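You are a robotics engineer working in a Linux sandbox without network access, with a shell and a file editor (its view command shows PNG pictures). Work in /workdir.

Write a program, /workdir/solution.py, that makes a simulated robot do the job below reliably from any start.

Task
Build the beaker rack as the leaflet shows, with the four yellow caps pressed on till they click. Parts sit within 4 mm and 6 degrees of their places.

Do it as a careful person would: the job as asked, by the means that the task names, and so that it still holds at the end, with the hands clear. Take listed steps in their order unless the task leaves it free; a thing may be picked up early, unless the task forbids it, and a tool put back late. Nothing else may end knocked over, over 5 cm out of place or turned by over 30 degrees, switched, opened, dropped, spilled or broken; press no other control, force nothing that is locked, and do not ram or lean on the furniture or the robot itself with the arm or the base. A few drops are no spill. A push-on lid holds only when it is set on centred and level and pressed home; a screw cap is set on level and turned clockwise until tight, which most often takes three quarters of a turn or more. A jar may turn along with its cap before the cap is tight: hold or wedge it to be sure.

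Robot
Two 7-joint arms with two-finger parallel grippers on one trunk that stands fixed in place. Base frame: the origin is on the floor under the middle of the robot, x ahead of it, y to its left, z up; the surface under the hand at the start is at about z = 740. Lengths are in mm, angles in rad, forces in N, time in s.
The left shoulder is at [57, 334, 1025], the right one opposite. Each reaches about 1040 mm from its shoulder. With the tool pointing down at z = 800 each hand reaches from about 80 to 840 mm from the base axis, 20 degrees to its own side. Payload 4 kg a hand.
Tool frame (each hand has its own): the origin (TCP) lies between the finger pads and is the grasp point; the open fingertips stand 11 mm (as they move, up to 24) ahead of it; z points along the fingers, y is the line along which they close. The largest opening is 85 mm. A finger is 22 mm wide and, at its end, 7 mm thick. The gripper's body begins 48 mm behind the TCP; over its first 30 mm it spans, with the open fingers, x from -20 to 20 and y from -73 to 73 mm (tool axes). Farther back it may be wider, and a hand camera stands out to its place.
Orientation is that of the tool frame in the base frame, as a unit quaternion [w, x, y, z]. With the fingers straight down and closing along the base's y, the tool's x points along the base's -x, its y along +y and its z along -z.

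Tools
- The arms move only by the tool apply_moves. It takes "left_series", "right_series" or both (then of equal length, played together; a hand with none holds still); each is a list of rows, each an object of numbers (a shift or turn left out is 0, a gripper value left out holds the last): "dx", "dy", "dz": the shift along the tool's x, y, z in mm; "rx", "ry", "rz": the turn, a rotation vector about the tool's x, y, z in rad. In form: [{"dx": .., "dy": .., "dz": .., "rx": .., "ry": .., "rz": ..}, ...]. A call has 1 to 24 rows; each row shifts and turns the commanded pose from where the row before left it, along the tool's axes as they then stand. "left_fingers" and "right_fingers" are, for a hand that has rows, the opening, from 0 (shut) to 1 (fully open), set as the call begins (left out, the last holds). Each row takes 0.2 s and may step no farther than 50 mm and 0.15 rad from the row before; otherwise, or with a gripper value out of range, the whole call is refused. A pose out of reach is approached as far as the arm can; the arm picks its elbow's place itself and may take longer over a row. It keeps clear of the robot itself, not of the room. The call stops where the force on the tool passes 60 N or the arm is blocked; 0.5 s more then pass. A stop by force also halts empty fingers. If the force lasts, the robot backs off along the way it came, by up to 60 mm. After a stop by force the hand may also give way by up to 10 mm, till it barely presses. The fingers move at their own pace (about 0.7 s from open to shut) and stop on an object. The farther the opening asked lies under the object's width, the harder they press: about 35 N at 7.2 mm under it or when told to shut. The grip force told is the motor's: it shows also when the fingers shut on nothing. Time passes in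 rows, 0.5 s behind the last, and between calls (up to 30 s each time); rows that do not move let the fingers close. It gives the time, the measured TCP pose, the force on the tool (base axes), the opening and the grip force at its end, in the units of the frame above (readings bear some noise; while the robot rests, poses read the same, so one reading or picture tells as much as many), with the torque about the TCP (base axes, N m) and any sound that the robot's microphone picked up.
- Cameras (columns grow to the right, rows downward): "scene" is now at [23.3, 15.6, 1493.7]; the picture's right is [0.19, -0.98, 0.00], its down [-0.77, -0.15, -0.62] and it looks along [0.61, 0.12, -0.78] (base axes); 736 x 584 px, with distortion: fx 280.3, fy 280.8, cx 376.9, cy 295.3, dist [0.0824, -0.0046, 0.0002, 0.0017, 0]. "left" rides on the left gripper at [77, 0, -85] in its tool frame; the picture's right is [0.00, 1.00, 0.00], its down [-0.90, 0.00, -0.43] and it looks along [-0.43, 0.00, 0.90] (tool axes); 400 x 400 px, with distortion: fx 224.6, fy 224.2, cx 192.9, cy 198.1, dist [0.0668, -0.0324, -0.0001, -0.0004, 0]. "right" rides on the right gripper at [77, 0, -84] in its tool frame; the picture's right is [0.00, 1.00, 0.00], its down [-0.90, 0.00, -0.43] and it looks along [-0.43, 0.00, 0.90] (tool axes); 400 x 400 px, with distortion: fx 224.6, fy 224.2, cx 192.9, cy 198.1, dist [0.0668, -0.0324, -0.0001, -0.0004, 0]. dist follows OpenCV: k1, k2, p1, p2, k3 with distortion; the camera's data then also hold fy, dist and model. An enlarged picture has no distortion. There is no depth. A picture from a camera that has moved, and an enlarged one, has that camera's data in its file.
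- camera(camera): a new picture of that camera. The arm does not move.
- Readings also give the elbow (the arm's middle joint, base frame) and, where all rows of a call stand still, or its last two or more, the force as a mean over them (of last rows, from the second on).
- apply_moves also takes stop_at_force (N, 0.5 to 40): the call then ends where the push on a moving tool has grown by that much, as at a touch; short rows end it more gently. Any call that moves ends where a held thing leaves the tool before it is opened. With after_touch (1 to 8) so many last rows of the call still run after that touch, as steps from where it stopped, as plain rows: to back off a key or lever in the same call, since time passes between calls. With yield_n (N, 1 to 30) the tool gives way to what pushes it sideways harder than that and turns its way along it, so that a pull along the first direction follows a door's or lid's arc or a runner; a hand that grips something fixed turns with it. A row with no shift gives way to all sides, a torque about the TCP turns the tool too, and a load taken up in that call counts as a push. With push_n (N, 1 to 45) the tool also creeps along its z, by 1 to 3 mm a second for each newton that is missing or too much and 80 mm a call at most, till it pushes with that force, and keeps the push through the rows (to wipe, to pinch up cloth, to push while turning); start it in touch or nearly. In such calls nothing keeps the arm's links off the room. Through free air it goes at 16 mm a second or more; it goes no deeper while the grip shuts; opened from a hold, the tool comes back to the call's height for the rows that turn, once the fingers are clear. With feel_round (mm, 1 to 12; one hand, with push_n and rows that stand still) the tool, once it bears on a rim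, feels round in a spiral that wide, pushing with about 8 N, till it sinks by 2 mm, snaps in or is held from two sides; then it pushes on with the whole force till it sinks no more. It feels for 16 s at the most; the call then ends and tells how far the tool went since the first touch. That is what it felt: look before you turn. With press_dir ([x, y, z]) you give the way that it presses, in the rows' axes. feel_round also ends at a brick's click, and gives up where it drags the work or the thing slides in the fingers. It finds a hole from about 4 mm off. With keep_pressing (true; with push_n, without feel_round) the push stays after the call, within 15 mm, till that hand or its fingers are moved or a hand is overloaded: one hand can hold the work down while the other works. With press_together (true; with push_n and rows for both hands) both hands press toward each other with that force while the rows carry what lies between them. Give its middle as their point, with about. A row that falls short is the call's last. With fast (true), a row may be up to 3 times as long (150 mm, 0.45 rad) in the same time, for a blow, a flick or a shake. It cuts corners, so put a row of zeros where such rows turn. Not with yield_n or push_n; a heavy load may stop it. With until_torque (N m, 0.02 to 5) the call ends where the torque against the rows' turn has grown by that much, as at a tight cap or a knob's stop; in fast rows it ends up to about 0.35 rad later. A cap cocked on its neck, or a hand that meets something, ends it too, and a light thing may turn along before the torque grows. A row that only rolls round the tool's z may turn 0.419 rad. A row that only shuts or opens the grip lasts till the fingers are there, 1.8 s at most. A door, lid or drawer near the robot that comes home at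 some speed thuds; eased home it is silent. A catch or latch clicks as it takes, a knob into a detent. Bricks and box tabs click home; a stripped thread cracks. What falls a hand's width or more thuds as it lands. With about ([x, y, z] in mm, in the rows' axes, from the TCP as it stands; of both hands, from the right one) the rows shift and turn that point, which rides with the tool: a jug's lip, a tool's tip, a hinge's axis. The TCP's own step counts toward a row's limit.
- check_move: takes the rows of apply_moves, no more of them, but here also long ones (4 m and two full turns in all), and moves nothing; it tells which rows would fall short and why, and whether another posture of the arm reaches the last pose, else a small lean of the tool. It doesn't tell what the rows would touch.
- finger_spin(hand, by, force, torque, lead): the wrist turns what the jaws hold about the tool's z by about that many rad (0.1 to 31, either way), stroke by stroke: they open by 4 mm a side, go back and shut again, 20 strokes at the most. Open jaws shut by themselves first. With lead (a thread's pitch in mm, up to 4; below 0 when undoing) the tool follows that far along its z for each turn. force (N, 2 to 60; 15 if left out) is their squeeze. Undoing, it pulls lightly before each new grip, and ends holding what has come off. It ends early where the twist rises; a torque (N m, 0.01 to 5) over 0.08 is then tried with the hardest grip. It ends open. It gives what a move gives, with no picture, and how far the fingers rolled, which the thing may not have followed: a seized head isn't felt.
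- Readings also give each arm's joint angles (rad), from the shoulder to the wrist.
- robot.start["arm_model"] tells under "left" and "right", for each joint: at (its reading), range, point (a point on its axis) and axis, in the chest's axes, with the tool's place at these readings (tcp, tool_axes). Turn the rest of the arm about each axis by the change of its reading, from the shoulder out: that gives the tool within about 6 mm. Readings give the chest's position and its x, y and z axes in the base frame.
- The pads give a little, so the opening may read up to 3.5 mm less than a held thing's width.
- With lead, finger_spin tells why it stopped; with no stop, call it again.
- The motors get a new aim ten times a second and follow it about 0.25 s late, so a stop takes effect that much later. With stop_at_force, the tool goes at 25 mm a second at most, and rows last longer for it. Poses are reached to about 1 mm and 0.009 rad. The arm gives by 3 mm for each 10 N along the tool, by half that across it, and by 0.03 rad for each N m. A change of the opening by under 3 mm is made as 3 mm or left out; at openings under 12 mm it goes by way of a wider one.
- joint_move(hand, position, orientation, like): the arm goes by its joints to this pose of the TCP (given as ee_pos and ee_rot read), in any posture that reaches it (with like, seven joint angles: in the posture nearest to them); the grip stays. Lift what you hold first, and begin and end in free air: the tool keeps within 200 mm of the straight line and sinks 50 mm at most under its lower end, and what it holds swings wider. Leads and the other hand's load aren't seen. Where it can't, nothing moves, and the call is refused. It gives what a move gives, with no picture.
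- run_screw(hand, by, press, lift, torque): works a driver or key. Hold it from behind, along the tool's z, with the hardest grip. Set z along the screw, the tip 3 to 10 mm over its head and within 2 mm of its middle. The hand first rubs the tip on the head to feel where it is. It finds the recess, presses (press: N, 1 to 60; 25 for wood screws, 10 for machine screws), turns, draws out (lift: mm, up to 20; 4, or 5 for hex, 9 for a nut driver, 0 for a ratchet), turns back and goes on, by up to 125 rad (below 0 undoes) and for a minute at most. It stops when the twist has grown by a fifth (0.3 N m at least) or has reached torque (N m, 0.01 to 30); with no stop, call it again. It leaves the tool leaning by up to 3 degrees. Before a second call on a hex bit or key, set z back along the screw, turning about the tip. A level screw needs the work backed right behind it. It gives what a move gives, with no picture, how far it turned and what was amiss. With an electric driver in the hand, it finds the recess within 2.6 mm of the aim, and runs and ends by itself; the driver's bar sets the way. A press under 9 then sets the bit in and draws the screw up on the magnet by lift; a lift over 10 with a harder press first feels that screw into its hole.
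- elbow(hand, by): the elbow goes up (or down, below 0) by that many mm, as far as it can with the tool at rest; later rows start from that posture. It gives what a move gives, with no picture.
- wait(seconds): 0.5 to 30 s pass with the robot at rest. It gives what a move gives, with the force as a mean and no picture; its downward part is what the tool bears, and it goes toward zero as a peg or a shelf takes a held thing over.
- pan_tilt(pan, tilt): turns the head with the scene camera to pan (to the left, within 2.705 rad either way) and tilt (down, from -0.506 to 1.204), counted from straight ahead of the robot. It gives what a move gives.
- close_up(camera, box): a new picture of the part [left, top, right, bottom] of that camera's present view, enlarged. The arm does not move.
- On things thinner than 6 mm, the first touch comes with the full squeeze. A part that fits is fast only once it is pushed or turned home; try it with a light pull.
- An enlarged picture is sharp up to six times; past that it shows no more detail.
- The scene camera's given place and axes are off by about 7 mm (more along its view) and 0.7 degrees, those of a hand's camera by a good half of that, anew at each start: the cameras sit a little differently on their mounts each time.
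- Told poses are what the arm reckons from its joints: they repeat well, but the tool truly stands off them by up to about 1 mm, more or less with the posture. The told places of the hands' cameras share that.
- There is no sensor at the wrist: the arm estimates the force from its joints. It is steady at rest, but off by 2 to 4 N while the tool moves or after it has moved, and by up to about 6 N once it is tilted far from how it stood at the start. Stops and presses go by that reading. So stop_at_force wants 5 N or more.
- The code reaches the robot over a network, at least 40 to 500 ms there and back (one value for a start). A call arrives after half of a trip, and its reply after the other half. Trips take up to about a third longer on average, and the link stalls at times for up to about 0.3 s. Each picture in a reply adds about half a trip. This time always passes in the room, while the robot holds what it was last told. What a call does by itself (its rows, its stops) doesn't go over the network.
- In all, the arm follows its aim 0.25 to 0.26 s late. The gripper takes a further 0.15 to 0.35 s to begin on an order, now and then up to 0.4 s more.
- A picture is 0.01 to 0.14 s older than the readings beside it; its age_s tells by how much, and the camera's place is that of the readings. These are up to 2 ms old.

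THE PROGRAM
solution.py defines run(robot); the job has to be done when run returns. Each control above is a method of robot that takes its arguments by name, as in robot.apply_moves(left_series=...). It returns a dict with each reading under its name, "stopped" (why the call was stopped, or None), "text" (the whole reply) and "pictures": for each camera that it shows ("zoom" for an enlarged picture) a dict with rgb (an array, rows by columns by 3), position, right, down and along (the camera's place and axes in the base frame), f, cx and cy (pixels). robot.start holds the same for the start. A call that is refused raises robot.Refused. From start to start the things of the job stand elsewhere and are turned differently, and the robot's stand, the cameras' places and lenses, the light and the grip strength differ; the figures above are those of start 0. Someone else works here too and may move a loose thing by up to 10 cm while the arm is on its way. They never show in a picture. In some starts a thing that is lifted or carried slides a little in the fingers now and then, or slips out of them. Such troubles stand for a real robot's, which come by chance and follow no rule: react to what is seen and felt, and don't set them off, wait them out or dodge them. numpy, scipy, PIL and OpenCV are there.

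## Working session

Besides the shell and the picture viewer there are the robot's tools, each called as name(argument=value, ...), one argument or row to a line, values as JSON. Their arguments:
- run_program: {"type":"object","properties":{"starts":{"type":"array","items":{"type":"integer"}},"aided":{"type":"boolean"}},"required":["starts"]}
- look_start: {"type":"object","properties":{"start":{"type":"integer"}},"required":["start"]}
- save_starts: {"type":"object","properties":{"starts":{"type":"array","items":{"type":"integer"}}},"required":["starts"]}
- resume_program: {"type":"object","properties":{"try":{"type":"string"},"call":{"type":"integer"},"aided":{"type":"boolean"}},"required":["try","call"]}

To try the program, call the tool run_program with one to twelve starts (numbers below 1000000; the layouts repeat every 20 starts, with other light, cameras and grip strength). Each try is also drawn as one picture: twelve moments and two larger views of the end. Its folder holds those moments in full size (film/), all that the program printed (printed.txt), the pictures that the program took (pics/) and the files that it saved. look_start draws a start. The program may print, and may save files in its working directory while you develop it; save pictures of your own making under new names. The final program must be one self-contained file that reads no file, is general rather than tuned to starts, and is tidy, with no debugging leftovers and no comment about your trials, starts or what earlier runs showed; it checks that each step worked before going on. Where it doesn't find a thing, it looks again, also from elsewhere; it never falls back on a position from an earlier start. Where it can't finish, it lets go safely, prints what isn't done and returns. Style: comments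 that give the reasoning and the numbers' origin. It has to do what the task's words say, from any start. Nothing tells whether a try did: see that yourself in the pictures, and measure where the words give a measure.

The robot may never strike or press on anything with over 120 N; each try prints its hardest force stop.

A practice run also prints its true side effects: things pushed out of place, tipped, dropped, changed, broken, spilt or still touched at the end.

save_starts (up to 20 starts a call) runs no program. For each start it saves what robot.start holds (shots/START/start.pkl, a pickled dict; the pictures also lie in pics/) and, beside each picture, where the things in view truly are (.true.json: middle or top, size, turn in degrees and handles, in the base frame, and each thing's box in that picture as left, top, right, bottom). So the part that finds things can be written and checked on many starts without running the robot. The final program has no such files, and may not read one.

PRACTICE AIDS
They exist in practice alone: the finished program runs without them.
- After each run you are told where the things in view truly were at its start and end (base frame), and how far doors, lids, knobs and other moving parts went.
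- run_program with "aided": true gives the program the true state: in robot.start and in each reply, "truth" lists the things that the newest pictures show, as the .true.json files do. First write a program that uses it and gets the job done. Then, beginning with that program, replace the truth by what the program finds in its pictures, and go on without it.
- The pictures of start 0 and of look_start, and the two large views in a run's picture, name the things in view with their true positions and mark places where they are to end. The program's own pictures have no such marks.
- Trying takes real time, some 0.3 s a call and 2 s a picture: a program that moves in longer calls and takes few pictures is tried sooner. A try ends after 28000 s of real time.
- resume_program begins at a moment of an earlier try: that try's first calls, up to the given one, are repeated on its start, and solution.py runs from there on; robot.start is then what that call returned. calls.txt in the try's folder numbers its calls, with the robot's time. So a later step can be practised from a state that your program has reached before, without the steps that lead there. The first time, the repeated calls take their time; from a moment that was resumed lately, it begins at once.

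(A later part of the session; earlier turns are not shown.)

run_program(
  starts=[2,17,5,4,6,7,8,9,10,11],
  aided=true,
)

```text
start 2: the program ran to its end; ended at 313 s after 125 calls; force stops 0; side effects: none; picture: runs/011_start2/film.png
truly, at the start (base frame, mm): rack base middle [597.0, 63.0, 760.0], turned -89.0 degrees; lower divider middle [535.0, -150.0, 772.0], turned 3.0 degrees; upper divider middle [541.0, -252.0, 772.0], turned 3.0 degrees; lower divider middle [537.0, -184.0, 772.0], turned 3.0 degrees; upper divider middle [543.0, -286.0, 772.0], turned 3.0 degrees; lower divider middle [539.0, -218.0, 772.0], turned 3.0 degrees; upper divider middle [545.0, -320.0, 772.0], turned 3.0 degrees; top frame middle [570.0, 360.0, 754.0], turned -90.0 degrees; corner post middle [606.0, 426.0, 792.0], turned -90.0 degrees; corner post middle [606.0, 382.0, 792.0], turned -90.0 degrees; corner post middle [605.0, 338.0, 792.0], turned -90.0 degrees; corner post middle [605.0, 294.0, 792.0], turned -90.0 degrees; post cap middle [536.0, 426.0, 752.0], turned 90.0 degrees; post cap middle [536.0, 382.0, 752.0], turned 90.0 degrees; post cap middle [535.0, 338.0, 752.0], turned 90.0 degrees; post cap middle [535.0, 294.0, 752.0], turned 90.0 degrees
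truly, at the end (base frame, mm): rack base middle [597.0, 63.0, 760.0], turned -89.0 degrees; lower divider middle [655.0, 65.0, 773.0], turned 91.0 degrees; upper divider middle [596.0, 121.0, 773.0], turned 1.0 degrees; lower divider middle [598.0, 63.0, 773.0], turned 91.0 degrees; upper divider middle [548.0, -285.0, 772.0], turned 3.0 degrees; lower divider middle [541.0, 63.0, 773.0], turned 91.0 degrees; upper divider middle [545.0, -320.0, 772.0], turned 3.0 degrees; top frame middle [598.0, 64.0, 835.0], turned -89.0 degrees; corner post middle [708.0, -42.0, 808.0], turned -70.0 degrees; corner post middle [492.0, -46.0, 808.0], turned -90.0 degrees; corner post middle [704.0, 173.0, 808.0], turned -90.0 degrees; corner post middle [488.0, 170.0, 808.0], turned -90.0 degrees; post cap middle [708.0, -42.0, 854.0], turned 108.0 degrees; post cap middle [491.0, -46.0, 855.0], turned 83.0 degrees; post cap middle [704.0, 173.0, 854.0], turned 90.0 degrees; post cap middle [488.0, 170.0, 854.0], turned 90.0 degrees

start 17: the program ran to its end; ended at 271 s after 127 calls; force stops 0; side effects: none; picture: runs/011_start17/film.png
truly, at the start (base frame, mm): rack base middle [634.0, -44.0, 760.0], turned -84.0 degrees; lower divider middle [584.0, -233.0, 772.0], turned 3.0 degrees; upper divider middle [589.0, -335.0, 772.0], turned 3.0 degrees; lower divider middle [586.0, -267.0, 772.0], turned 3.0 degrees; upper divider middle [591.0, -369.0, 772.0], turned 3.0 degrees; lower divider middle [587.0, -301.0, 772.0], turned 3.0 degrees; upper divider middle [593.0, -403.0, 772.0], turned 3.0 degrees; top frame middle [623.0, 255.0, 754.0], turned -92.0 degrees; corner post middle [660.0, 320.0, 792.0], turned -92.0 degrees; corner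 post middle [659.0, 276.0, 792.0], turned -92.0 degrees; corner post middle [658.0, 232.0, 792.0], turned -92.0 degrees; corner post middle [656.0, 188.0, 792.0], turned -92.0 degrees; post cap middle [590.0, 322.0, 752.0], turned 88.0 degrees; post cap middle [589.0, 278.0, 752.0], turned 88.0 degrees; post cap middle [588.0, 234.0, 752.0], turned 88.0 degrees; post cap middle [587.0, 190.0, 752.0], turned 88.0 degrees
truly, at the end (base frame, mm): rack base middle [635.0, -44.0, 760.0], turned -84.0 degrees; lower divider middle [692.0, -38.0, 773.0], turned 96.0 degrees; upper divider middle [629.0, 13.0, 773.0], turned 6.0 degrees; lower divider middle [635.0, -44.0, 773.0], turned 96.0 degrees; upper divider middle [635.0, -44.0, 773.0], turned 6.0 degrees; lower divider middle [578.0, -51.0, 773.0], turned 96.0 degrees; upper divider middle [641.0, -100.0, 773.0], turned 6.0 degrees; top frame middle [635.0, -44.0, 835.0], turned -84.0 degrees; corner post middle [755.0, -140.0, 808.0], turned -50.0 degrees; corner post middle [540.0, -164.0, 808.0], turned -91.0 degrees; corner post middle [731.0, 75.0, 808.0], turned -79.0 degrees; corner post middle [516.0, 51.0, 808.0], turned -90.0 degrees; post cap middle [755.0, -140.0, 854.0], turned 138.0 degrees; post cap middle [540.0, -164.0, 854.0], turned 87.0 degrees; post cap middle [731.0, 75.0, 854.0], turned 98.0 degrees; post cap middle [516.0, 51.0, 854.0], turned 88.0 degrees

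start 5: the program ran to its end; ended at 326 s after 128 calls; force stops 0; side effects: none; picture: runs/011_start5/film.png
truly, at the start (base frame, mm): rack base middle [564.0, -109.0, 760.0], turned 1.0 degrees; lower divider middle [590.0, -309.0, 772.0], turned -10.0 degrees; upper divider middle [572.0, -410.0, 772.0], turned -10.0 degrees; lower divider middle [584.0, -343.0, 772.0], turned -10.0 degrees; upper divider middle [567.0, -443.0, 772.0], turned -10.0 degrees; lower divider middle [578.0, -376.0, 772.0], turned -10.0 degrees; upper divider middle [561.0, -477.0, 772.0], turned -10.0 degrees; top frame middle [560.0, 200.0, 754.0], turned -90.0 degrees; corner post middle [595.0, 266.0, 792.0], turned -90.0 degrees; corner post middle [595.0, 222.0, 792.0], turned -90.0 degrees; corner post middle [595.0, 178.0, 792.0], turned -90.0 degrees; corner post middle [595.0, 134.0, 792.0], turned -90.0 degrees; post cap middle [525.0, 266.0, 752.0], turned 90.0 degrees; post cap middle [525.0, 222.0, 752.0], turned 90.0 degrees; post cap middle [525.0, 178.0, 752.0], turned 90.0 degrees; post cap middle [525.0, 134.0, 752.0], turned 90.0 degrees
truly, at the end (base frame, mm): rack base middle [565.0, -110.0, 760.0], turned 1.0 degrees; lower divider middle [622.0, -109.0, 773.0], turned 91.0 degrees; upper divider middle [565.0, -53.0, 773.0], turned 1.0 degrees; lower divider middle [566.0, -110.0, 773.0], turned 91.0 degrees; upper divider middle [565.0, -110.0, 773.0], turned 1.0 degrees; lower divider middle [509.0, -111.0, 773.0], turned 91.0 degrees; upper divider middle [567.0, -167.0, 773.0], turned 1.0 degrees; top frame middle [566.0, -110.0, 835.0], turned -89.0 degrees; corner post middle [675.0, -216.0, 808.0], turned -57.0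 degrees; corner post middle [459.0, -219.0, 808.0], turned -85.0 degrees; corner post middle [672.0, 0.0, 808.0], turned -91.0 degrees; corner post middle [456.0, -4.0, 808.0], turned -91.0 degrees; post cap middle [675.0, -216.0, 855.0], turned 89.0 degrees; post cap middle [459.0, -219.0, 854.0], turned 95.0 degrees; post cap middle [672.0, 0.0, 854.0], turned 90.0 degrees; post cap middle [456.0, -4.0, 854.0], turned 90.0 degrees

start 4: the program ran to its end; ended at 284 s after 128 calls; force stops 0; side effects: none; picture: runs/011_start4/film.png
truly, at the start (base frame, mm): rack base middle [506.0, -53.0, 760.0], turned -90.0 degrees; lower divider middle [531.0, -245.0, 772.0], turned -2.0 degrees; upper divider middle [528.0, -347.0, 772.0], turned -2.0 degrees; lower divider middle [530.0, -279.0, 772.0], turned -2.0 degrees; upper divider middle [527.0, -381.0, 772.0], turned -2.0 degrees; lower divider middle [529.0, -313.0, 772.0], turned -2.0 degrees; upper divider middle [526.0, -415.0, 772.0], turned -2.0 degrees; top frame middle [522.0, 251.0, 754.0], turned -88.0 degrees; corner post middle [555.0, 318.0, 792.0], turned -88.0 degrees; corner post middle [556.0, 274.0, 792.0], turned -88.0 degrees; corner post middle [557.0, 230.0, 792.0], turned -88.0 degrees; corner post middle [559.0, 186.0, 792.0], turned -88.0 degrees; post cap middle [485.0, 316.0, 752.0], turned 92.0 degrees; post cap middle [486.0, 272.0, 752.0], turned 92.0 degrees; post cap middle [487.0, 228.0, 752.0], turned 92.0 degrees; post cap middle [489.0, 184.0, 752.0], turned 92.0 degrees
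truly, at the end (base frame, mm): rack base middle [507.0, -54.0, 760.0], turned -90.0 degrees; lower divider middle [565.0, -54.0, 773.0], turned 90.0 degrees; upper divider middle [508.0, 3.0, 773.0], turned 0.0 degrees; lower divider middle [508.0, -54.0, 773.0], turned 90.0 degrees; upper divider middle [508.0, -54.0, 773.0], turned 0.0 degrees; lower divider middle [450.0, -54.0, 773.0], turned 90.0 degrees; upper divider middle [508.0, -111.0, 773.0], turned 0.0 degrees; top frame middle [507.0, -54.0, 835.0], turned -90.0 degrees; corner post middle [615.0, -162.0, 808.0], turned -80.0 degrees; corner post middle [399.0, -162.0, 808.0], turned -92.0 degrees; corner post middle [615.0, 54.0, 808.0], turned -89.0 degrees; corner post middle [399.0, 54.0, 808.0], turned -90.0 degrees; post cap middle [615.0, -162.0, 854.0], turned 103.0 degrees; post cap middle [399.0, -162.0, 854.0], turned 90.0 degrees; post cap middle [615.0, 54.0, 854.0], turned 92.0 degrees; post cap middle [400.0, 54.0, 855.0], turned 92.0 degrees

start 6: the program ran to its end; ended at 275 s after 129 calls; force stops 0; side effects: none; picture: runs/011_start6/film.png
truly, at the start (base frame, mm): rack base middle [482.0, 43.0, 760.0], turned 91.0 degrees; lower divider middle [441.0, -161.0, 772.0], turned 8.0 degrees; upper divider middle [456.0, -262.0, 772.0], turned 8.0 degrees; lower divider middle [446.0, -195.0, 772.0], turned 8.0 degrees; upper divider middle [460.0, -296.0, 772.0], turned 8.0 degrees; lower divider middle [451.0, -228.0, 772.0], turned 8.0 degrees; upper divider middle [465.0, -329.0, 772.0], turned 8.0 degrees; top frame middle [467.0, 359.0, 754.0], turned -88.0 degrees; corner post middle [500.0, 426.0, 792.0], turned -88.0 degrees; corner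 post middle [502.0, 382.0, 792.0], turned -88.0 degrees; corner post middle [503.0, 338.0, 792.0], turned -88.0 degrees; corner post middle [504.0, 294.0, 792.0], turned -88.0 degrees; post cap middle [430.0, 424.0, 752.0], turned 92.0 degrees; post cap middle [432.0, 380.0, 752.0], turned 92.0 degrees; post cap middle [433.0, 336.0, 752.0], turned 92.0 degrees; post cap middle [435.0, 292.0, 752.0], turned 92.0 degrees
truly, at the end (base frame, mm): rack base middle [483.0, 43.0, 760.0], turned 91.0 degrees; lower divider middle [540.0, 44.0, 773.0], turned 91.0 degrees; upper divider middle [482.0, 100.0, 773.0], turned 1.0 degrees; lower divider middle [483.0, 43.0, 773.0], turned 91.0 degrees; upper divider middle [483.0, 44.0, 773.0], turned 1.0 degrees; lower divider middle [426.0, 42.0, 773.0], turned 91.0 degrees; upper divider middle [485.0, -14.0, 773.0], turned 1.0 degrees; top frame middle [483.0, 43.0, 835.0], turned -89.0 degrees; corner post middle [593.0, -63.0, 808.0], turned -99.0 degrees; corner post middle [377.0, -67.0, 808.0], turned -86.0 degrees; corner post middle [589.0, 152.0, 808.0], turned -94.0 degrees; corner post middle [373.0, 149.0, 808.0], turned -90.0 degrees; post cap middle [593.0, -63.0, 854.0], turned 94.0 degrees; post cap middle [377.0, -67.0, 854.0], turned 96.0 degrees; post cap middle [589.0, 152.0, 854.0], turned 92.0 degrees; post cap middle [373.0, 149.0, 854.0], turned 92.0 degrees

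start 7: the program ran to its end; ended at 269 s after 127 calls; force stops 0; side effects: none; picture: runs/011_start7/film.png
truly, at the start (base frame, mm): rack base middle [622.0, 48.0, 760.0], turned -94.0 degrees; lower divider middle [629.0, -158.0, 772.0], turned -6.0 degrees; upper divider middle [619.0, -260.0, 772.0], turned -6.0 degrees; lower divider middle [626.0, -192.0, 772.0], turned -6.0 degrees; upper divider middle [616.0, -294.0, 772.0], turned -6.0 degrees; lower divider middle [622.0, -226.0, 772.0], turned -6.0 degrees; upper divider middle [612.0, -327.0, 772.0], turned -6.0 degrees; top frame middle [612.0, 356.0, 754.0], turned -84.0 degrees; corner post middle [641.0, 425.0, 792.0], turned -84.0 degrees; corner post middle [645.0, 381.0, 792.0], turned -84.0 degrees; corner post middle [649.0, 337.0, 792.0], turned -84.0 degrees; corner post middle [654.0, 293.0, 792.0], turned -84.0 degrees; post cap middle [571.0, 418.0, 752.0], turned 96.0 degrees; post cap middle [575.0, 374.0, 752.0], turned 96.0 degrees; post cap middle [580.0, 330.0, 752.0], turned 96.0 degrees; post cap middle [584.0, 287.0, 752.0], turned 96.0 degrees
truly, at the end (base frame, mm): rack base middle [622.0, 48.0, 760.0], turned -94.0 degrees; lower divider middle [679.0, 44.0, 773.0], turned 86.0 degrees; upper divider middle [625.0, 105.0, 773.0], turned -4.0 degrees; lower divider middle [622.0, 47.0, 773.0], turned 86.0 degrees; upper divider middle [623.0, 48.0, 773.0], turned -4.0 degrees; lower divider middle [565.0, 52.0, 773.0], turned 86.0 degrees; upper divider middle [611.0, -330.0, 772.0], turned -6.0 degrees; top frame middle [623.0, 48.0, 835.0], turned -94.0 degrees; corner post middle [722.0, -68.0, 808.0], turned -34.0 degrees; corner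 post middle [508.0, -53.0, 808.0], turned -82.0 degrees; corner post middle [738.0, 149.0, 808.0], turned -97.0 degrees; corner post middle [522.0, 163.0, 808.0], turned -81.0 degrees; post cap middle [722.0, -68.0, 854.0], turned 143.0 degrees; post cap middle [508.0, -53.0, 854.0], turned 97.0 degrees; post cap middle [738.0, 149.0, 854.0], turned 107.0 degrees; post cap middle [522.0, 163.0, 854.0], turned 97.0 degrees

start 8: the program ran to its end; ended at 265 s after 129 calls; force stops 0; side effects: none; picture: runs/011_start8/film.png
truly, at the start (base frame, mm): rack base middle [546.0, 36.0, 760.0], turned -96.0 degrees; lower divider middle [511.0, -158.0, 772.0], turned -7.0 degrees; upper divider middle [498.0, -259.0, 772.0], turned -7.0 degrees; lower divider middle [507.0, -191.0, 772.0], turned -7.0 degrees; upper divider middle [494.0, -293.0, 772.0], turned -7.0 degrees; lower divider middle [503.0, -225.0, 772.0], turned -7.0 degrees; upper divider middle [490.0, -326.0, 772.0], turned -7.0 degrees; top frame middle [516.0, 350.0, 754.0], turned -97.0 degrees; corner post middle [560.0, 411.0, 792.0], turned -97.0 degrees; corner post middle [554.0, 367.0, 792.0], turned -97.0 degrees; corner post middle [548.0, 323.0, 792.0], turned -97.0 degrees; corner post middle [543.0, 280.0, 792.0], turned -97.0 degrees; post cap middle [490.0, 420.0, 752.0], turned 83.0 degrees; post cap middle [485.0, 376.0, 752.0], turned 83.0 degrees; post cap middle [479.0, 332.0, 752.0], turned 83.0 degrees; post cap middle [473.0, 289.0, 752.0], turned 83.0 degrees
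truly, at the end (base frame, mm): rack base middle [546.0, 35.0, 760.0], turned -96.0 degrees; lower divider middle [603.0, 28.0, 773.0], turned 84.0 degrees; upper divider middle [553.0, 91.0, 773.0], turned -6.0 degrees; lower divider middle [546.0, 35.0, 773.0], turned 84.0 degrees; upper divider middle [546.0, 35.0, 773.0], turned -6.0 degrees; lower divider middle [489.0, 40.0, 773.0], turned 84.0 degrees; upper divider middle [539.0, -22.0, 773.0], turned -6.0 degrees; top frame middle [547.0, 35.0, 835.0], turned -96.0 degrees; corner post middle [643.0, -83.0, 808.0], turned -114.0 degrees; corner post middle [428.0, -62.0, 808.0], turned -104.0 degrees; corner post middle [665.0, 132.0, 808.0], turned -100.0 degrees; corner post middle [450.0, 153.0, 808.0], turned -101.0 degrees; post cap middle [643.0, -83.0, 854.0], turned 82.0 degrees; post cap middle [428.0, -62.0, 854.0], turned 77.0 degrees; post cap middle [665.0, 132.0, 854.0], turned 81.0 degrees; post cap middle [450.0, 153.0, 854.0], turned 80.0 degrees

start 9: the program ran to its end; ended at 267 s after 127 calls; force stops 0; side effects: none; picture: runs/011_start9/film.png
truly, at the start (base frame, mm): rack base middle [532.0, -113.0, 760.0], turned -86.0 degrees; lower divider middle [544.0, -306.0, 772.0], turned 1.0 degrees; upper divider middle [546.0, -408.0, 772.0], turned 1.0 degrees; lower divider middle [545.0, -340.0, 772.0], turned 1.0 degrees; upper divider middle [546.0, -442.0, 772.0], turned 1.0 degrees; lower divider middle [545.0, -374.0, 772.0], turned 1.0 degrees; upper divider middle [546.0, -476.0, 772.0], turned 1.0 degrees; top frame middle [509.0, 199.0, 754.0], turned -86.0 degrees; corner post middle [540.0, 267.0, 792.0], turned -86.0 degrees; corner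 post middle [543.0, 223.0, 792.0], turned -86.0 degrees; corner post middle [546.0, 179.0, 792.0], turned -86.0 degrees; corner post middle [548.0, 135.0, 792.0], turned -86.0 degrees; post cap middle [470.0, 263.0, 752.0], turned 94.0 degrees; post cap middle [473.0, 219.0, 752.0], turned 94.0 degrees; post cap middle [476.0, 175.0, 752.0], turned 94.0 degrees; post cap middle [479.0, 131.0, 752.0], turned 94.0 degrees
truly, at the end (base frame, mm): rack base middle [532.0, -113.0, 760.0], turned -86.0 degrees; lower divider middle [589.0, -109.0, 773.0], turned 94.0 degrees; upper divider middle [529.0, -56.0, 773.0], turned 4.0 degrees; lower divider middle [545.0, -314.0, 762.0], turned 1.0 degrees; upper divider middle [532.0, -113.0, 773.0], turned 4.0 degrees; lower divider middle [475.0, -117.0, 773.0], turned 94.0 degrees; upper divider middle [536.0, -170.0, 773.0], turned 4.0 degrees; top frame middle [532.0, -114.0, 835.0], turned -86.0 degrees; corner post middle [648.0, -213.0, 808.0], turned -58.0 degrees; corner post middle [433.0, -229.0, 808.0], turned -92.0 degrees; corner post middle [632.0, 2.0, 808.0], turned -97.0 degrees; corner post middle [417.0, -14.0, 808.0], turned -90.0 degrees; post cap middle [648.0, -213.0, 854.0], turned 121.0 degrees; post cap middle [433.0, -229.0, 854.0], turned 75.0 degrees; post cap middle [632.0, 2.0, 854.0], turned 94.0 degrees; post cap middle [417.0, -14.0, 854.0], turned 94.0 degrees

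start 10: the program ran to its end; ended at 286 s after 127 calls; force stops 0; side effects: none; picture: runs/011_start10/film.png
truly, at the start (base frame, mm): rack base middle [454.0, 2.0, 760.0], turned -88.0 degrees; lower divider middle [487.0, -184.0, 772.0], turned -6.0 degrees; upper divider middle [477.0, -285.0, 772.0], turned -6.0 degrees; lower divider middle [484.0, -217.0, 772.0], turned -6.0 degrees; upper divider middle [473.0, -319.0, 772.0], turned -6.0 degrees; lower divider middle [480.0, -251.0, 772.0], turned -6.0 degrees; upper divider middle [470.0, -353.0, 772.0], turned -6.0 degrees; top frame middle [476.0, 302.0, 754.0], turned -93.0 degrees; corner post middle [514.0, 366.0, 792.0], turned -93.0 degrees; corner post middle [512.0, 322.0, 792.0], turned -93.0 degrees; corner post middle [509.0, 278.0, 792.0], turned -93.0 degrees; corner post middle [507.0, 235.0, 792.0], turned -93.0 degrees; post cap middle [444.0, 370.0, 752.0], turned 87.0 degrees; post cap middle [442.0, 326.0, 752.0], turned 87.0 degrees; post cap middle [439.0, 283.0, 752.0], turned 87.0 degrees; post cap middle [437.0, 239.0, 752.0], turned 87.0 degrees
truly, at the end (base frame, mm): rack base middle [455.0, 2.0, 760.0], turned -88.0 degrees; lower divider middle [513.0, 4.0, 773.0], turned 92.0 degrees; upper divider middle [454.0, 59.0, 773.0], turned 2.0 degrees; lower divider middle [456.0, 2.0, 773.0], turned 92.0 degrees; upper divider middle [456.0, 2.0, 773.0], turned 2.0 degrees; lower divider middle [399.0, 0.0, 773.0], turned 92.0 degrees; upper divider middle [458.0, -55.0, 773.0], turned 2.0 degrees; top frame middle [456.0, 2.0, 835.0], turned -88.0 degrees; corner post middle [567.0, -103.0, 808.0], turned -91.0 degrees; corner post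 middle [351.0, -110.0, 808.0], turned -90.0 degrees; corner post middle [560.0, 113.0, 808.0], turned -90.0 degrees; corner post middle [344.0, 106.0, 808.0], turned -90.0 degrees; post cap middle [567.0, -103.0, 854.0], turned 86.0 degrees; post cap middle [351.0, -110.0, 854.0], turned 95.0 degrees; post cap middle [560.0, 113.0, 854.0], turned 86.0 degrees; post cap middle [344.0, 106.0, 854.0], turned 86.0 degrees

start 11: the program ran to its end; ended at 268 s after 128 calls; force stops 0; side effects: none; picture: runs/011_start11/film.png
truly, at the start (base frame, mm): rack base middle [599.0, -105.0, 760.0], turned -88.0 degrees; lower divider middle [565.0, -305.0, 772.0], turned 9.0 degrees; upper divider middle [580.0, -406.0, 772.0], turned 9.0 degrees; lower divider middle [570.0, -338.0, 772.0], turned 9.0 degrees; upper divider middle [585.0, -439.0, 772.0], turned 9.0 degrees; lower divider middle [575.0, -372.0, 772.0], turned 9.0 degrees; upper divider middle [590.0, -473.0, 772.0], turned 9.0 degrees; top frame middle [561.0, 195.0, 754.0], turned -86.0 degrees; corner post middle [591.0, 263.0, 792.0], turned -86.0 degrees; corner post middle [594.0, 219.0, 792.0], turned -86.0 degrees; corner post middle [598.0, 175.0, 792.0], turned -86.0 degrees; corner post middle [601.0, 131.0, 792.0], turned -86.0 degrees; post cap middle [522.0, 258.0, 752.0], turned 94.0 degrees; post cap middle [525.0, 214.0, 752.0], turned 94.0 degrees; post cap middle [528.0, 171.0, 752.0], turned 94.0 degrees; post cap middle [531.0, 127.0, 752.0], turned 94.0 degrees
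truly, at the end (base frame, mm): rack base middle [598.0, -104.0, 760.0], turned -88.0 degrees; lower divider middle [655.0, -101.0, 773.0], turned 92.0 degrees; upper divider middle [595.0, -47.0, 773.0], turned 2.0 degrees; lower divider middle [598.0, -103.0, 773.0], turned 92.0 degrees; upper divider middle [598.0, -104.0, 773.0], turned 2.0 degrees; lower divider middle [541.0, -106.0, 773.0], turned 92.0 degrees; upper divider middle [601.0, -160.0, 773.0], turned 2.0 degrees; top frame middle [599.0, -105.0, 835.0], turned -88.0 degrees; corner post middle [710.0, -208.0, 808.0], turned -54.0 degrees; corner post middle [494.0, -216.0, 808.0], turned -86.0 degrees; corner post middle [702.0, 8.0, 808.0], turned -67.0 degrees; corner post middle [486.0, 0.0, 808.0], turned -90.0 degrees; post cap middle [710.0, -208.0, 855.0], turned 174.0 degrees; post cap middle [494.0, -216.0, 854.0], turned 95.0 degrees; post cap middle [702.0, 8.0, 854.0], turned 104.0 degrees; post cap middle [486.0, 0.0, 855.0], turned 95.0 degrees
```

```bash
cd /workdir; python3 dev/sum3.py 011 | cut -c1-170 | head -90; head -2 runs/011_start5/log.txt
```

```text
== 011_start10 grip 35.8 39.4 snaps 4 T 286.2
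   moved at 214.2 11 post cap [442.0, 326.0, 752.0] [366.0, 364.0, 752.0] 87.0 94.0
== 011_start11 grip 25.2 28.5 snaps 2 T 267.8
   3 held lower divider off [-1.5  0.7 -5.7] yaw 92.0 tilt 0 open 4.1 24.2
== 011_start17 grip 21.3 24.4 snaps 4 T 270.9
== 011_start2 grip 25.2 28.4 snaps 3 T 312.5
   5 LOST after 2.0 s [ 578.5 -241.3  862. ]
        upper divider [548.0, -285.0, 772.0] 3.0 0 [744.0, 800.0] base [597.0, 63.0]
   6 LOST after 2.0 s [ 579.6 -278.8  862.1]
        upper divider [545.0, -320.0, 772.0] 3.0 0 [744.0, 800.0] base [597.0, 63.0]
== 011_start4 grip 28.7 32.5 snaps 3 T 284.3
== 011_start5 grip 36.3 39.3 snaps 3 T 325.9
== 011_start6 grip 17.2 20.2 snaps 4 T 275.3
   1 held lower divider off [-0.2 -3.8 -5. ] yaw 91.0 tilt 1 open 4.0 16.1
   4 held upper divider off [-1.2 -0.4 -2.7] yaw 1.0 tilt 4 open 4.0 16.5
== 011_start7 grip 25.1 28.4 snaps 4 T 269.1
   6 LOST after 1.9 s [ 641.7 -255.1  861.7]
        upper divider [611.0, -330.0, 772.0] -6.0 5 [744.0, 800.0] base [622.0, 48.0]
== 011_start8 grip 23.3 26.4 snaps 4 T 265.2
   2 held lower divider off [-0.1 -3.5 -3.8] yaw 84.0 tilt 0 open 4.1 22.1
== 011_start9 grip 38.8 42.4 snaps 4 T 267.4
   2 LOST after 1.7 s [ 542.  -290.5  862.1]
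        lower divider [545.0, -314.0, 762.0] 1.0 90 [760.0, 764.0] base [532.0, -113.0]
   6 held upper divider off [ 1.2  0.1 -3. ] yaw 4.0 tilt 4 open 4.0 38.5
   13 held post cap off [-0.7 -0.7 -8. ] yaw 75.0 tilt 1 open 21.6 41.6
   moved at 194.0 11 post cap [473.0, 219.0, 752.0] [515.0, 185.0, 752.0] 94.0 75.0
3.5 [ 450.   400.2 1030.2] [-0.517, 0.264, -0.436, 1.632, 0.119, 1.272, 1.628]
12.3 [ 450.2 -300.  1030.3] [0.236, 0.216, 0.202, 1.669, -0.045, 1.26, -0.024]
```

```bash
cd /workdir; ls; ls dev runs; cat dev/arm.py; cat dev/aided3.py
```

```text
dev
pics
runs
shots
solution.py
start0
dev:
aided1.py
aided2.py
aided3.py
all0.png
all1.png
arm.py
calib0.py
lc.npy
lib0.py
lib1.py
m.png
m2.png
meas.py
meas2.py
mont.py
rc.npy
sum3.py

runs:
002_start0
003_start0
004_start0
005_start0
006_start0
007_start0
008_start0
009_start0
010_start1
010_start15
010_start17
010_start2
010_start3
010_start5
011_start10
011_start11
011_start17
011_start2
011_start4
011_start5
011_start6
011_start7
011_start8
011_start9
import numpy as np, pickle, cv2
from scipy.spatial.transform import Rotation as Rot
np.set_printoptions(suppress=True,precision=1,linewidth=200)
UP=np.array([0,0,1.])
def rz(a): return Rot.from_euler('z',a).as_matrix()
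def rotvec(R): return Rot.from_matrix(R).as_rotvec()
def turn(v): return Rot.from_rotvec(v).as_matrix()
def tool(yaw,pitch=0.): return rz(yaw)@np.diag([1.,-1,-1])@turn([0,pitch,0])   # yaw = azimuth of the camera side
def wrap(a,mid=0.,period=2*np.pi): return (a-mid+period/2)%period+mid-period/2
class Arm:
    def __init__(s,robot,side):
        s.robot=robot; s.side=side; s.read(robot.start); s.aim,s.aimR=s.pos,s.rot
        s.sh=np.array([57,334 if side=='left' else -334,1025.]); s.mid=-0.35 if side=='left' else 1.0
    def read(s,o):
        s.o=o; s.pos=np.array(o[s.side+'_ee_pos'],float); q=o[s.side+'_ee_rot']; s.rot=Rot.from_quat([q[1],q[2],q[3],q[0]]).as_matrix()
        s.force=np.array(o[s.side+'_force']); s.opening=o[s.side+'_opening']
    def yaw(s,R): return wrap(np.arctan2(R[0,1],-R[1,1]),s.mid)
    def slack(s,p,R):
        d=np.linalg.norm(p-309.5*R[:,2]-s.sh); return min(d-245,732-d)
    def move(s,*pts,step=40,width=None,**kw):
        rows=[];p0,R0=s.aim,s.aimR
        for pt in pts:
            p1,R1=pt if isinstance(pt,tuple) else (pt,R0); p1=np.array(p1,float)
            y0,y1=s.yaw(R0),s.yaw(R1); A=rz(-y0)@R0; v=rotvec(A.T@rz(-y1)@R1)
            n=max(1,int(np.ceil(max(np.linalg.norm(p1-p0)/step,(abs(y1-y0)+np.linalg.norm(v))/0.14))))
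            Rc=R0
            for i in range(1,n+1):
                Rn=rz(y0+(y1-y0)*i/n)@A@turn(v*i/n)
                rows.append(dict(zip(('dx','dy','dz','rx','ry','rz'),map(float,np.r_[Rc.T@(p1-p0)/n,rotvec(Rc.T@Rn)])))); Rc=Rn
            p0,R0=p1,R1
        if width is not None: kw[s.side+'_fingers']=width/85
        short=None
        for i in range(0,len(rows),24):
            o=s.robot.apply_moves(**{s.side+'_series':rows[i:i+24]},**kw)
            short=[v for k,v in o.items() if 'out of reach' in k]
            if o['stopped'] or short: break
        s.read(o)
        extra=[(k,v) for k,v in o.items() if k not in s.robot.start and k!='truth' and 'allow' not in k and 'mean' not in k]
        if o['stopped'] or short or extra or np.linalg.norm(s.pos-p0)>2 or 'stop_at_force' in kw:
            print('   ',o['time_s'],s.side,'to',p0,'err',s.pos-p0,1000*rotvec(s.rot@R0.T),'F',s.force,'open',s.opening,o['stopped'],extra)
        g=1. if o['stopped'] or short else (0.5 if np.linalg.norm(s.force)<4 else 0)
        s.aim=p0+g*(s.pos-p0); s.aimR=turn(g*rotvec(s.rot@R0.T))@R0
        return o
    def settle(s,p,R):
        for _ in range(3):
            if np.linalg.norm((s.pos-p)[:2])<0.5 and np.linalg.norm(rotvec(s.rot@R.T))<0.005: break
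            s.move((p,R))
    def grip(s,w):
        o=s.robot.apply_moves(**{s.side+'_series':[{'dx':0.}],s.side+'_fingers':w/85}); s.read(o)
        extra=[(k,v) for k,v in o.items() if k not in s.robot.start and k!='truth' and 'allow' not in k and 'mean' not in k]
        if extra: print('   grip',w,s.opening,extra)
import numpy as np, pickle, cv2
from scipy.spatial.transform import Rotation as Rot
np.set_printoptions(suppress=True,precision=1,linewidth=200)
UP=np.array([0,0,1.]); LOG=[]; TAG=['']
def print(*a):
    open('log.txt','a').write(' '.join(map(str,a))+'\n')
def rz(a): return Rot.from_euler('z',a).as_matrix()
def rotvec(R): return Rot.from_matrix(R).as_rotvec()
def turn(v): return Rot.from_rotvec(v).as_matrix()
def tool(yaw,pitch=0.): return rz(yaw)@np.diag([1.,-1,-1])@turn([0,pitch,0])   # yaw = azimuth of the camera side
def wrap(a,mid=0.,period=2*np.pi): return (a-mid+period/2)%period+mid-period/2
class Lost(Exception): pass
class Arm:
    def __init__(s,robot,side):
        s.robot=robot; s.side=side; s.read(robot.start); s.aim,s.aimR=s.pos,s.rot
        s.sh=np.array([57,334 if side=='left' else -334,1025.]); s.mid=-0.35 if side=='left' else 1.0
    def read(s,o):
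        s.o=o; s.pos=np.array(o[s.side+'_ee_pos'],float); q=o[s.side+'_ee_rot']; s.rot=Rot.from_quat([q[1],q[2],q[3],q[0]]).as_matrix()
        LOG.append({k:v for k,v in o.items() if k not in ('pictures','text','scene','left','right','arm_model')}); LOG[-1]['tag']=TAG[0]
        s.force=np.array(o[s.side+'_force']); s.opening=o[s.side+'_opening']
    def yaw(s,R): return wrap(np.arctan2(R[0,1],-R[1,1]),s.mid)
    def slack(s,p,R):
        d=np.linalg.norm(p-309.5*R[:,2]-s.sh); return min(d-245,732-d)
    def move(s,*pts,step=40,width=None,**kw):
        rows=[];p0,R0=s.aim,s.aimR
        for pt in pts:
            p1,R1=pt if isinstance(pt,tuple) else (pt,R0); p1=np.array(p1,float)
            y0,y1=s.yaw(R0),s.yaw(R1); A=rz(-y0)@R0; v=rotvec(A.T@rz(-y1)@R1)
            n=max(1,int(np.ceil(max(np.linalg.norm(p1-p0)/step,(abs(y1-y0)+np.linalg.norm(v))/0.14))))
            Rc=R0
            for i in range(1,n+1):
                Rn=rz(y0+(y1-y0)*i/n)@A@turn(v*i/n)
                rows.append(dict(zip(('dx','dy','dz','rx','ry','rz'),map(float,np.r_[Rc.T@(p1-p0)/n,rotvec(Rc.T@Rn)])))); Rc=Rn
            p0,R0=p1,R1
        if width is not None: kw[s.side+'_fingers']=width/85
        short=None
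        for i in range(0,len(rows),24):
            o=s.robot.apply_moves(**{s.side+'_series':rows[i:i+24]},**kw)
            short=[v for k,v in o.items() if 'out of reach' in k]
            if o['stopped'] or short: break
        s.read(o)
        extra=[(k,v) for k,v in o.items() if k not in s.robot.start and k!='truth' and 'allow' not in k and 'mean' not in k]
        if o['stopped'] or short or extra or np.linalg.norm(s.pos-p0)>2 or 'stop_at_force' in kw:
            print('   ',o['time_s'],s.side,'to',p0,'err',s.pos-p0,1000*rotvec(s.rot@R0.T),'F',s.force,'open',s.opening,o['stopped'] and o['stopped'][:70],[e for e in extra if 'stopped' not in e[0]])
        if o['stopped'] and 'left the tool' in o['stopped']:
            s.aim,s.aimR=s.pos,s.rot; raise Lost()
        g=1. if o['stopped'] or short else (0.5 if np.linalg.norm(s.force)<4 else 0)
        s.aim=p0+g*(s.pos-p0); s.aimR=turn(g*rotvec(s.rot@R0.T))@R0
        return o
    def settle(s,p,R):
        for _ in range(3):
            if np.linalg.norm((s.pos-p)[:2])<0.5 and np.linalg.norm(rotvec(s.rot@R.T))<0.005: break
            s.move((p,R))
    def grip(s,w):
        o=s.robot.apply_moves(**{s.side+'_series':[{'dx':0.}],s.side+'_fingers':w/85}); s.read(o)
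        extra=[(k,v) for k,v in o.items() if k not in s.robot.start and k!='truth' and 'allow' not in k and 'mean' not in k]
        if extra: print('   grip',w,s.opening,extra)

def run(robot):
    try: run2(robot)
    finally: pickle.dump(LOG,open('log.pkl','wb'))
def run2(robot):
    L=Arm(robot,'left');R=Arm(robot,'right')
    for A,like,p,y in ((L,[-0.56,0.27,-0.43,1.62,0.12,1.27,1.68],[450,400,1030],-np.pi/2),(R,[0.09,0.11,0,1.9,0,1.1,-0.1],[450,-300,1030],0.)):
        q=Rot.from_matrix(tool(y)).as_quat()
        o=robot.joint_move(hand=A.side,position=p,orientation=[float(v) for v in q[[3,0,1,2]]],like=like); A.read(o); A.aim,A.aimR=np.array(p,float),tool(y)
        print(o['time_s'],A.pos,o[A.side+'_joint angles'])
    T0=LOG[0]['truth']
    def ids(name): return sorted([i for i,x in enumerate(T0) if x['name']==name],key=lambda i:-T0[i]['centre'][1])
    def pose(i): x=LOG[-1]['truth'][i]; return np.array(x['centre'],float),np.radians(x['yaw'])
    def base():
        c,a=pose(0); return c*[1,1,0],wrap(a,0,np.pi/2)
    def pen(A,poses): return sum(max(0,30-A.slack(p,Rr)) for p,Rr in poses)
    def rel(A,i,exp,tag):
        x=LOG[-1]['truth'][i]; print(tag,x['name'],'off',np.array(x['centre'])-exp,'yaw',x['yaw'],'tilt',x['tilt'],'open',A.opening,A.o[A.side+'_finger_force']); return np.array(x['centre'])-exp
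    def lost(A,i):
        print('LOST',LOG[-1]['time_s'],A.pos,LOG[-1]['truth'][i]); A.move(np.r_[A.pos[:2],960],width=40); A.read(robot.wait(seconds=1)); print('LANDED',LOG[-1]['truth'][i],'base',base())
        robot.camera(camera=A.side)
    def divider(i,slot,low):
        c,a=pose(i); a=wrap(a,0,np.pi); B,b=base(); off=0 if low else 28.5; pa=b+np.pi/2*low
        T=B+rz(b)@([slot,0,0] if low else [0,slot,0])+773*UP
        g=c+rz(a)@[off,0,20]; t=T+rz(pa)@[off,0,20]
        p=min(np.arange(0,0.7,0.05),key=lambda p:abs(p-0.25)+pen(R,[(g,tool(a,p)),(t+75*UP,tool(pa,p))]))
        R.move((g+75*UP,tool(a,p)),width=18)
        c,a=pose(i); a=wrap(a,0,np.pi); g=c+rz(a)@[off,0,20]
        R.move((g+40*UP,tool(a,p)),g,step=20); R.grip(0); print('GRIP',R.o['time_s'])
        R.move(g+20*UP,g+70*UP,(t+70*UP,tool(pa,p)),t+66*UP,step=30)
        B,b=base(); pa=b+np.pi/2*low; T=B+rz(b)@([slot,0,0] if low else [0,slot,0])+773*UP; t2=T+rz(pa)@[off,0,20]
        e=rel(R,i,R.pos-rz(pa)@[off,0,20],'held')
        if np.linalg.norm(e)>2.5: t2=t2-e
        R.move((t2+(46 if low else 62)*UP,tool(pa,p)))
        R.move(t2-3*UP,step=5,stop_at_force=8); R.grip(18); R.move(R.pos+75*UP)
        rel(R,i,T,'PLACED')
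    corners=[(1,-1),(-1,-1),(1,1),(-1,1)]
    def plan(g,ga,t,h,pref):
        return min([(y,p) for y in np.radians(np.arange(-130,31,10)) for p in np.arange(0,0.8,0.05)],key=lambda c:abs(c[1]-pref)+0.05*abs(c[0]-ga)+pen(L,[(g,tool(ga,c[1])),(t+h*UP,tool(*c)),(t,tool(*c))]))
    def post(i,k):
        ga=wrap(pose(7)[1],-np.pi/2,np.pi/2)
        c=pose(i)[0]; B,b=base(); T=B+rz(b)@[108*k[0],108*k[1],808.5]
        y,p=plan(c,ga,T,70,0.3); o=np.array([-6*np.sin(p),0,8])
        g=c+rz(ga)@o; t=T+rz(y)@o
        L.move((g+80*UP,tool(ga,p)),width=36)
        g=pose(i)[0]+rz(ga)@o; L.move(g+75*UP,g,step=20); L.grip(0); print('GRIP',L.o['time_s'])
        L.move(g+20*UP,g+125*UP,(np.r_[t[:2],925],tool(y,p)),t+30*UP,step=30)
        B,b=base(); T=B+rz(b)@[108*k[0],108*k[1],808.5]; t=T+rz(y)@o
        e=rel(L,i,L.pos-rz(y)@o,'held')
        if np.linalg.norm(e)>2.5: t=t-e
        L.move(t+25*UP); L.move(t-3*UP,step=3,stop_at_force=8); L.grip(36); L.move(np.r_[L.pos[:2],900])
        rel(L,i,T,'PLACED')
    def frame(i):
        c,a=pose(i); a=wrap(a,0,np.pi/2); B,b=base(); p=0.2; o=np.array([-3,115,17.]); T=B+835*UP
        g=c+rz(a)@o; t=T+rz(b)@o
        L.move(np.r_[g[:2],900],(g+80*UP,tool(a,p)),width=34)
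        c2,a2=pose(i); a=wrap(a2,0,np.pi/2)
        g=c2+rz(a)@o; L.move((g+30*UP,tool(a,p)),g,step=10); L.grip(0); print('GRIP',L.o['time_s'])
        L.move(g+20*UP,t*[0,0,1]+g*[1,1,0]+55*UP,(t+55*UP,tool(b,p)),step=20)
        e=rel(L,i,L.pos-rz(b)@o,'held')
        B,b=base(); t=B+835*UP+rz(b)@o-e*[1,1,0]
        L.move((t+45*UP,tool(b,p))); L.move(t-3*UP,step=3,stop_at_force=10); L.grip(34); L.move(np.r_[L.pos[:2],920])
        rel(L,i,T,'PLACED')
    def cap(i,k):
        ga=-np.pi/2
        c=pose(i)[0]; B,b=base(); T=B+rz(b)@[108*k[0],108*k[1],854.5]
        y,p=plan(c,ga,T,50,0.3); o=np.array([-(18*np.sin(p)-5*np.cos(p))*0.8,0,18*np.cos(p)+5*np.sin(p)+6-6.5])
        g=c+rz(ga)@o; t=T+rz(y)@o
        L.move((np.r_[g[:2],920],tool(ga,p)),g+60*UP,width=40)
        g=pose(i)[0]+rz(ga)@o; L.move(g+40*UP,g,step=15); L.grip(0); print('GRIP',L.o['time_s'])
        L.move(np.r_[g[:2],920],(np.r_[t[:2],920],tool(y,p)),t+25*UP,step=30)
        e=rel(L,i,L.pos-rz(y)@o,'held')
        if np.linalg.norm(e)>2.5: t=t-e
        L.move(t+18*UP); L.move(t-20*UP,step=2,stop_at_force=38)
        L.move(L.pos); L.grip(40); L.move(np.r_[L.pos[:2],920])
        rel(L,i,T,'PLACED')
    jobs=[(R,divider,(i,s,True)) for i,s in zip(ids('lower divider'),(57,0,-57))]+[(R,divider,(i,s,False)) for i,s in zip(ids('upper divider'),(57,0,-57))]
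    jobs+=[(L,post,(i,k)) for i,k in zip(ids('corner post'),corners)]+[(L,frame,(7,))]+[(L,cap,(i,k)) for i,k in zip(ids('post cap'),corners)]
    for n,(A,f,a) in enumerate(jobs):
        TAG[0]=n
        if n==6: R.move(([450,-400,1000],tool(0,0.2)))
        try: f(*a)
        except Lost: lost(A,a[0])
```

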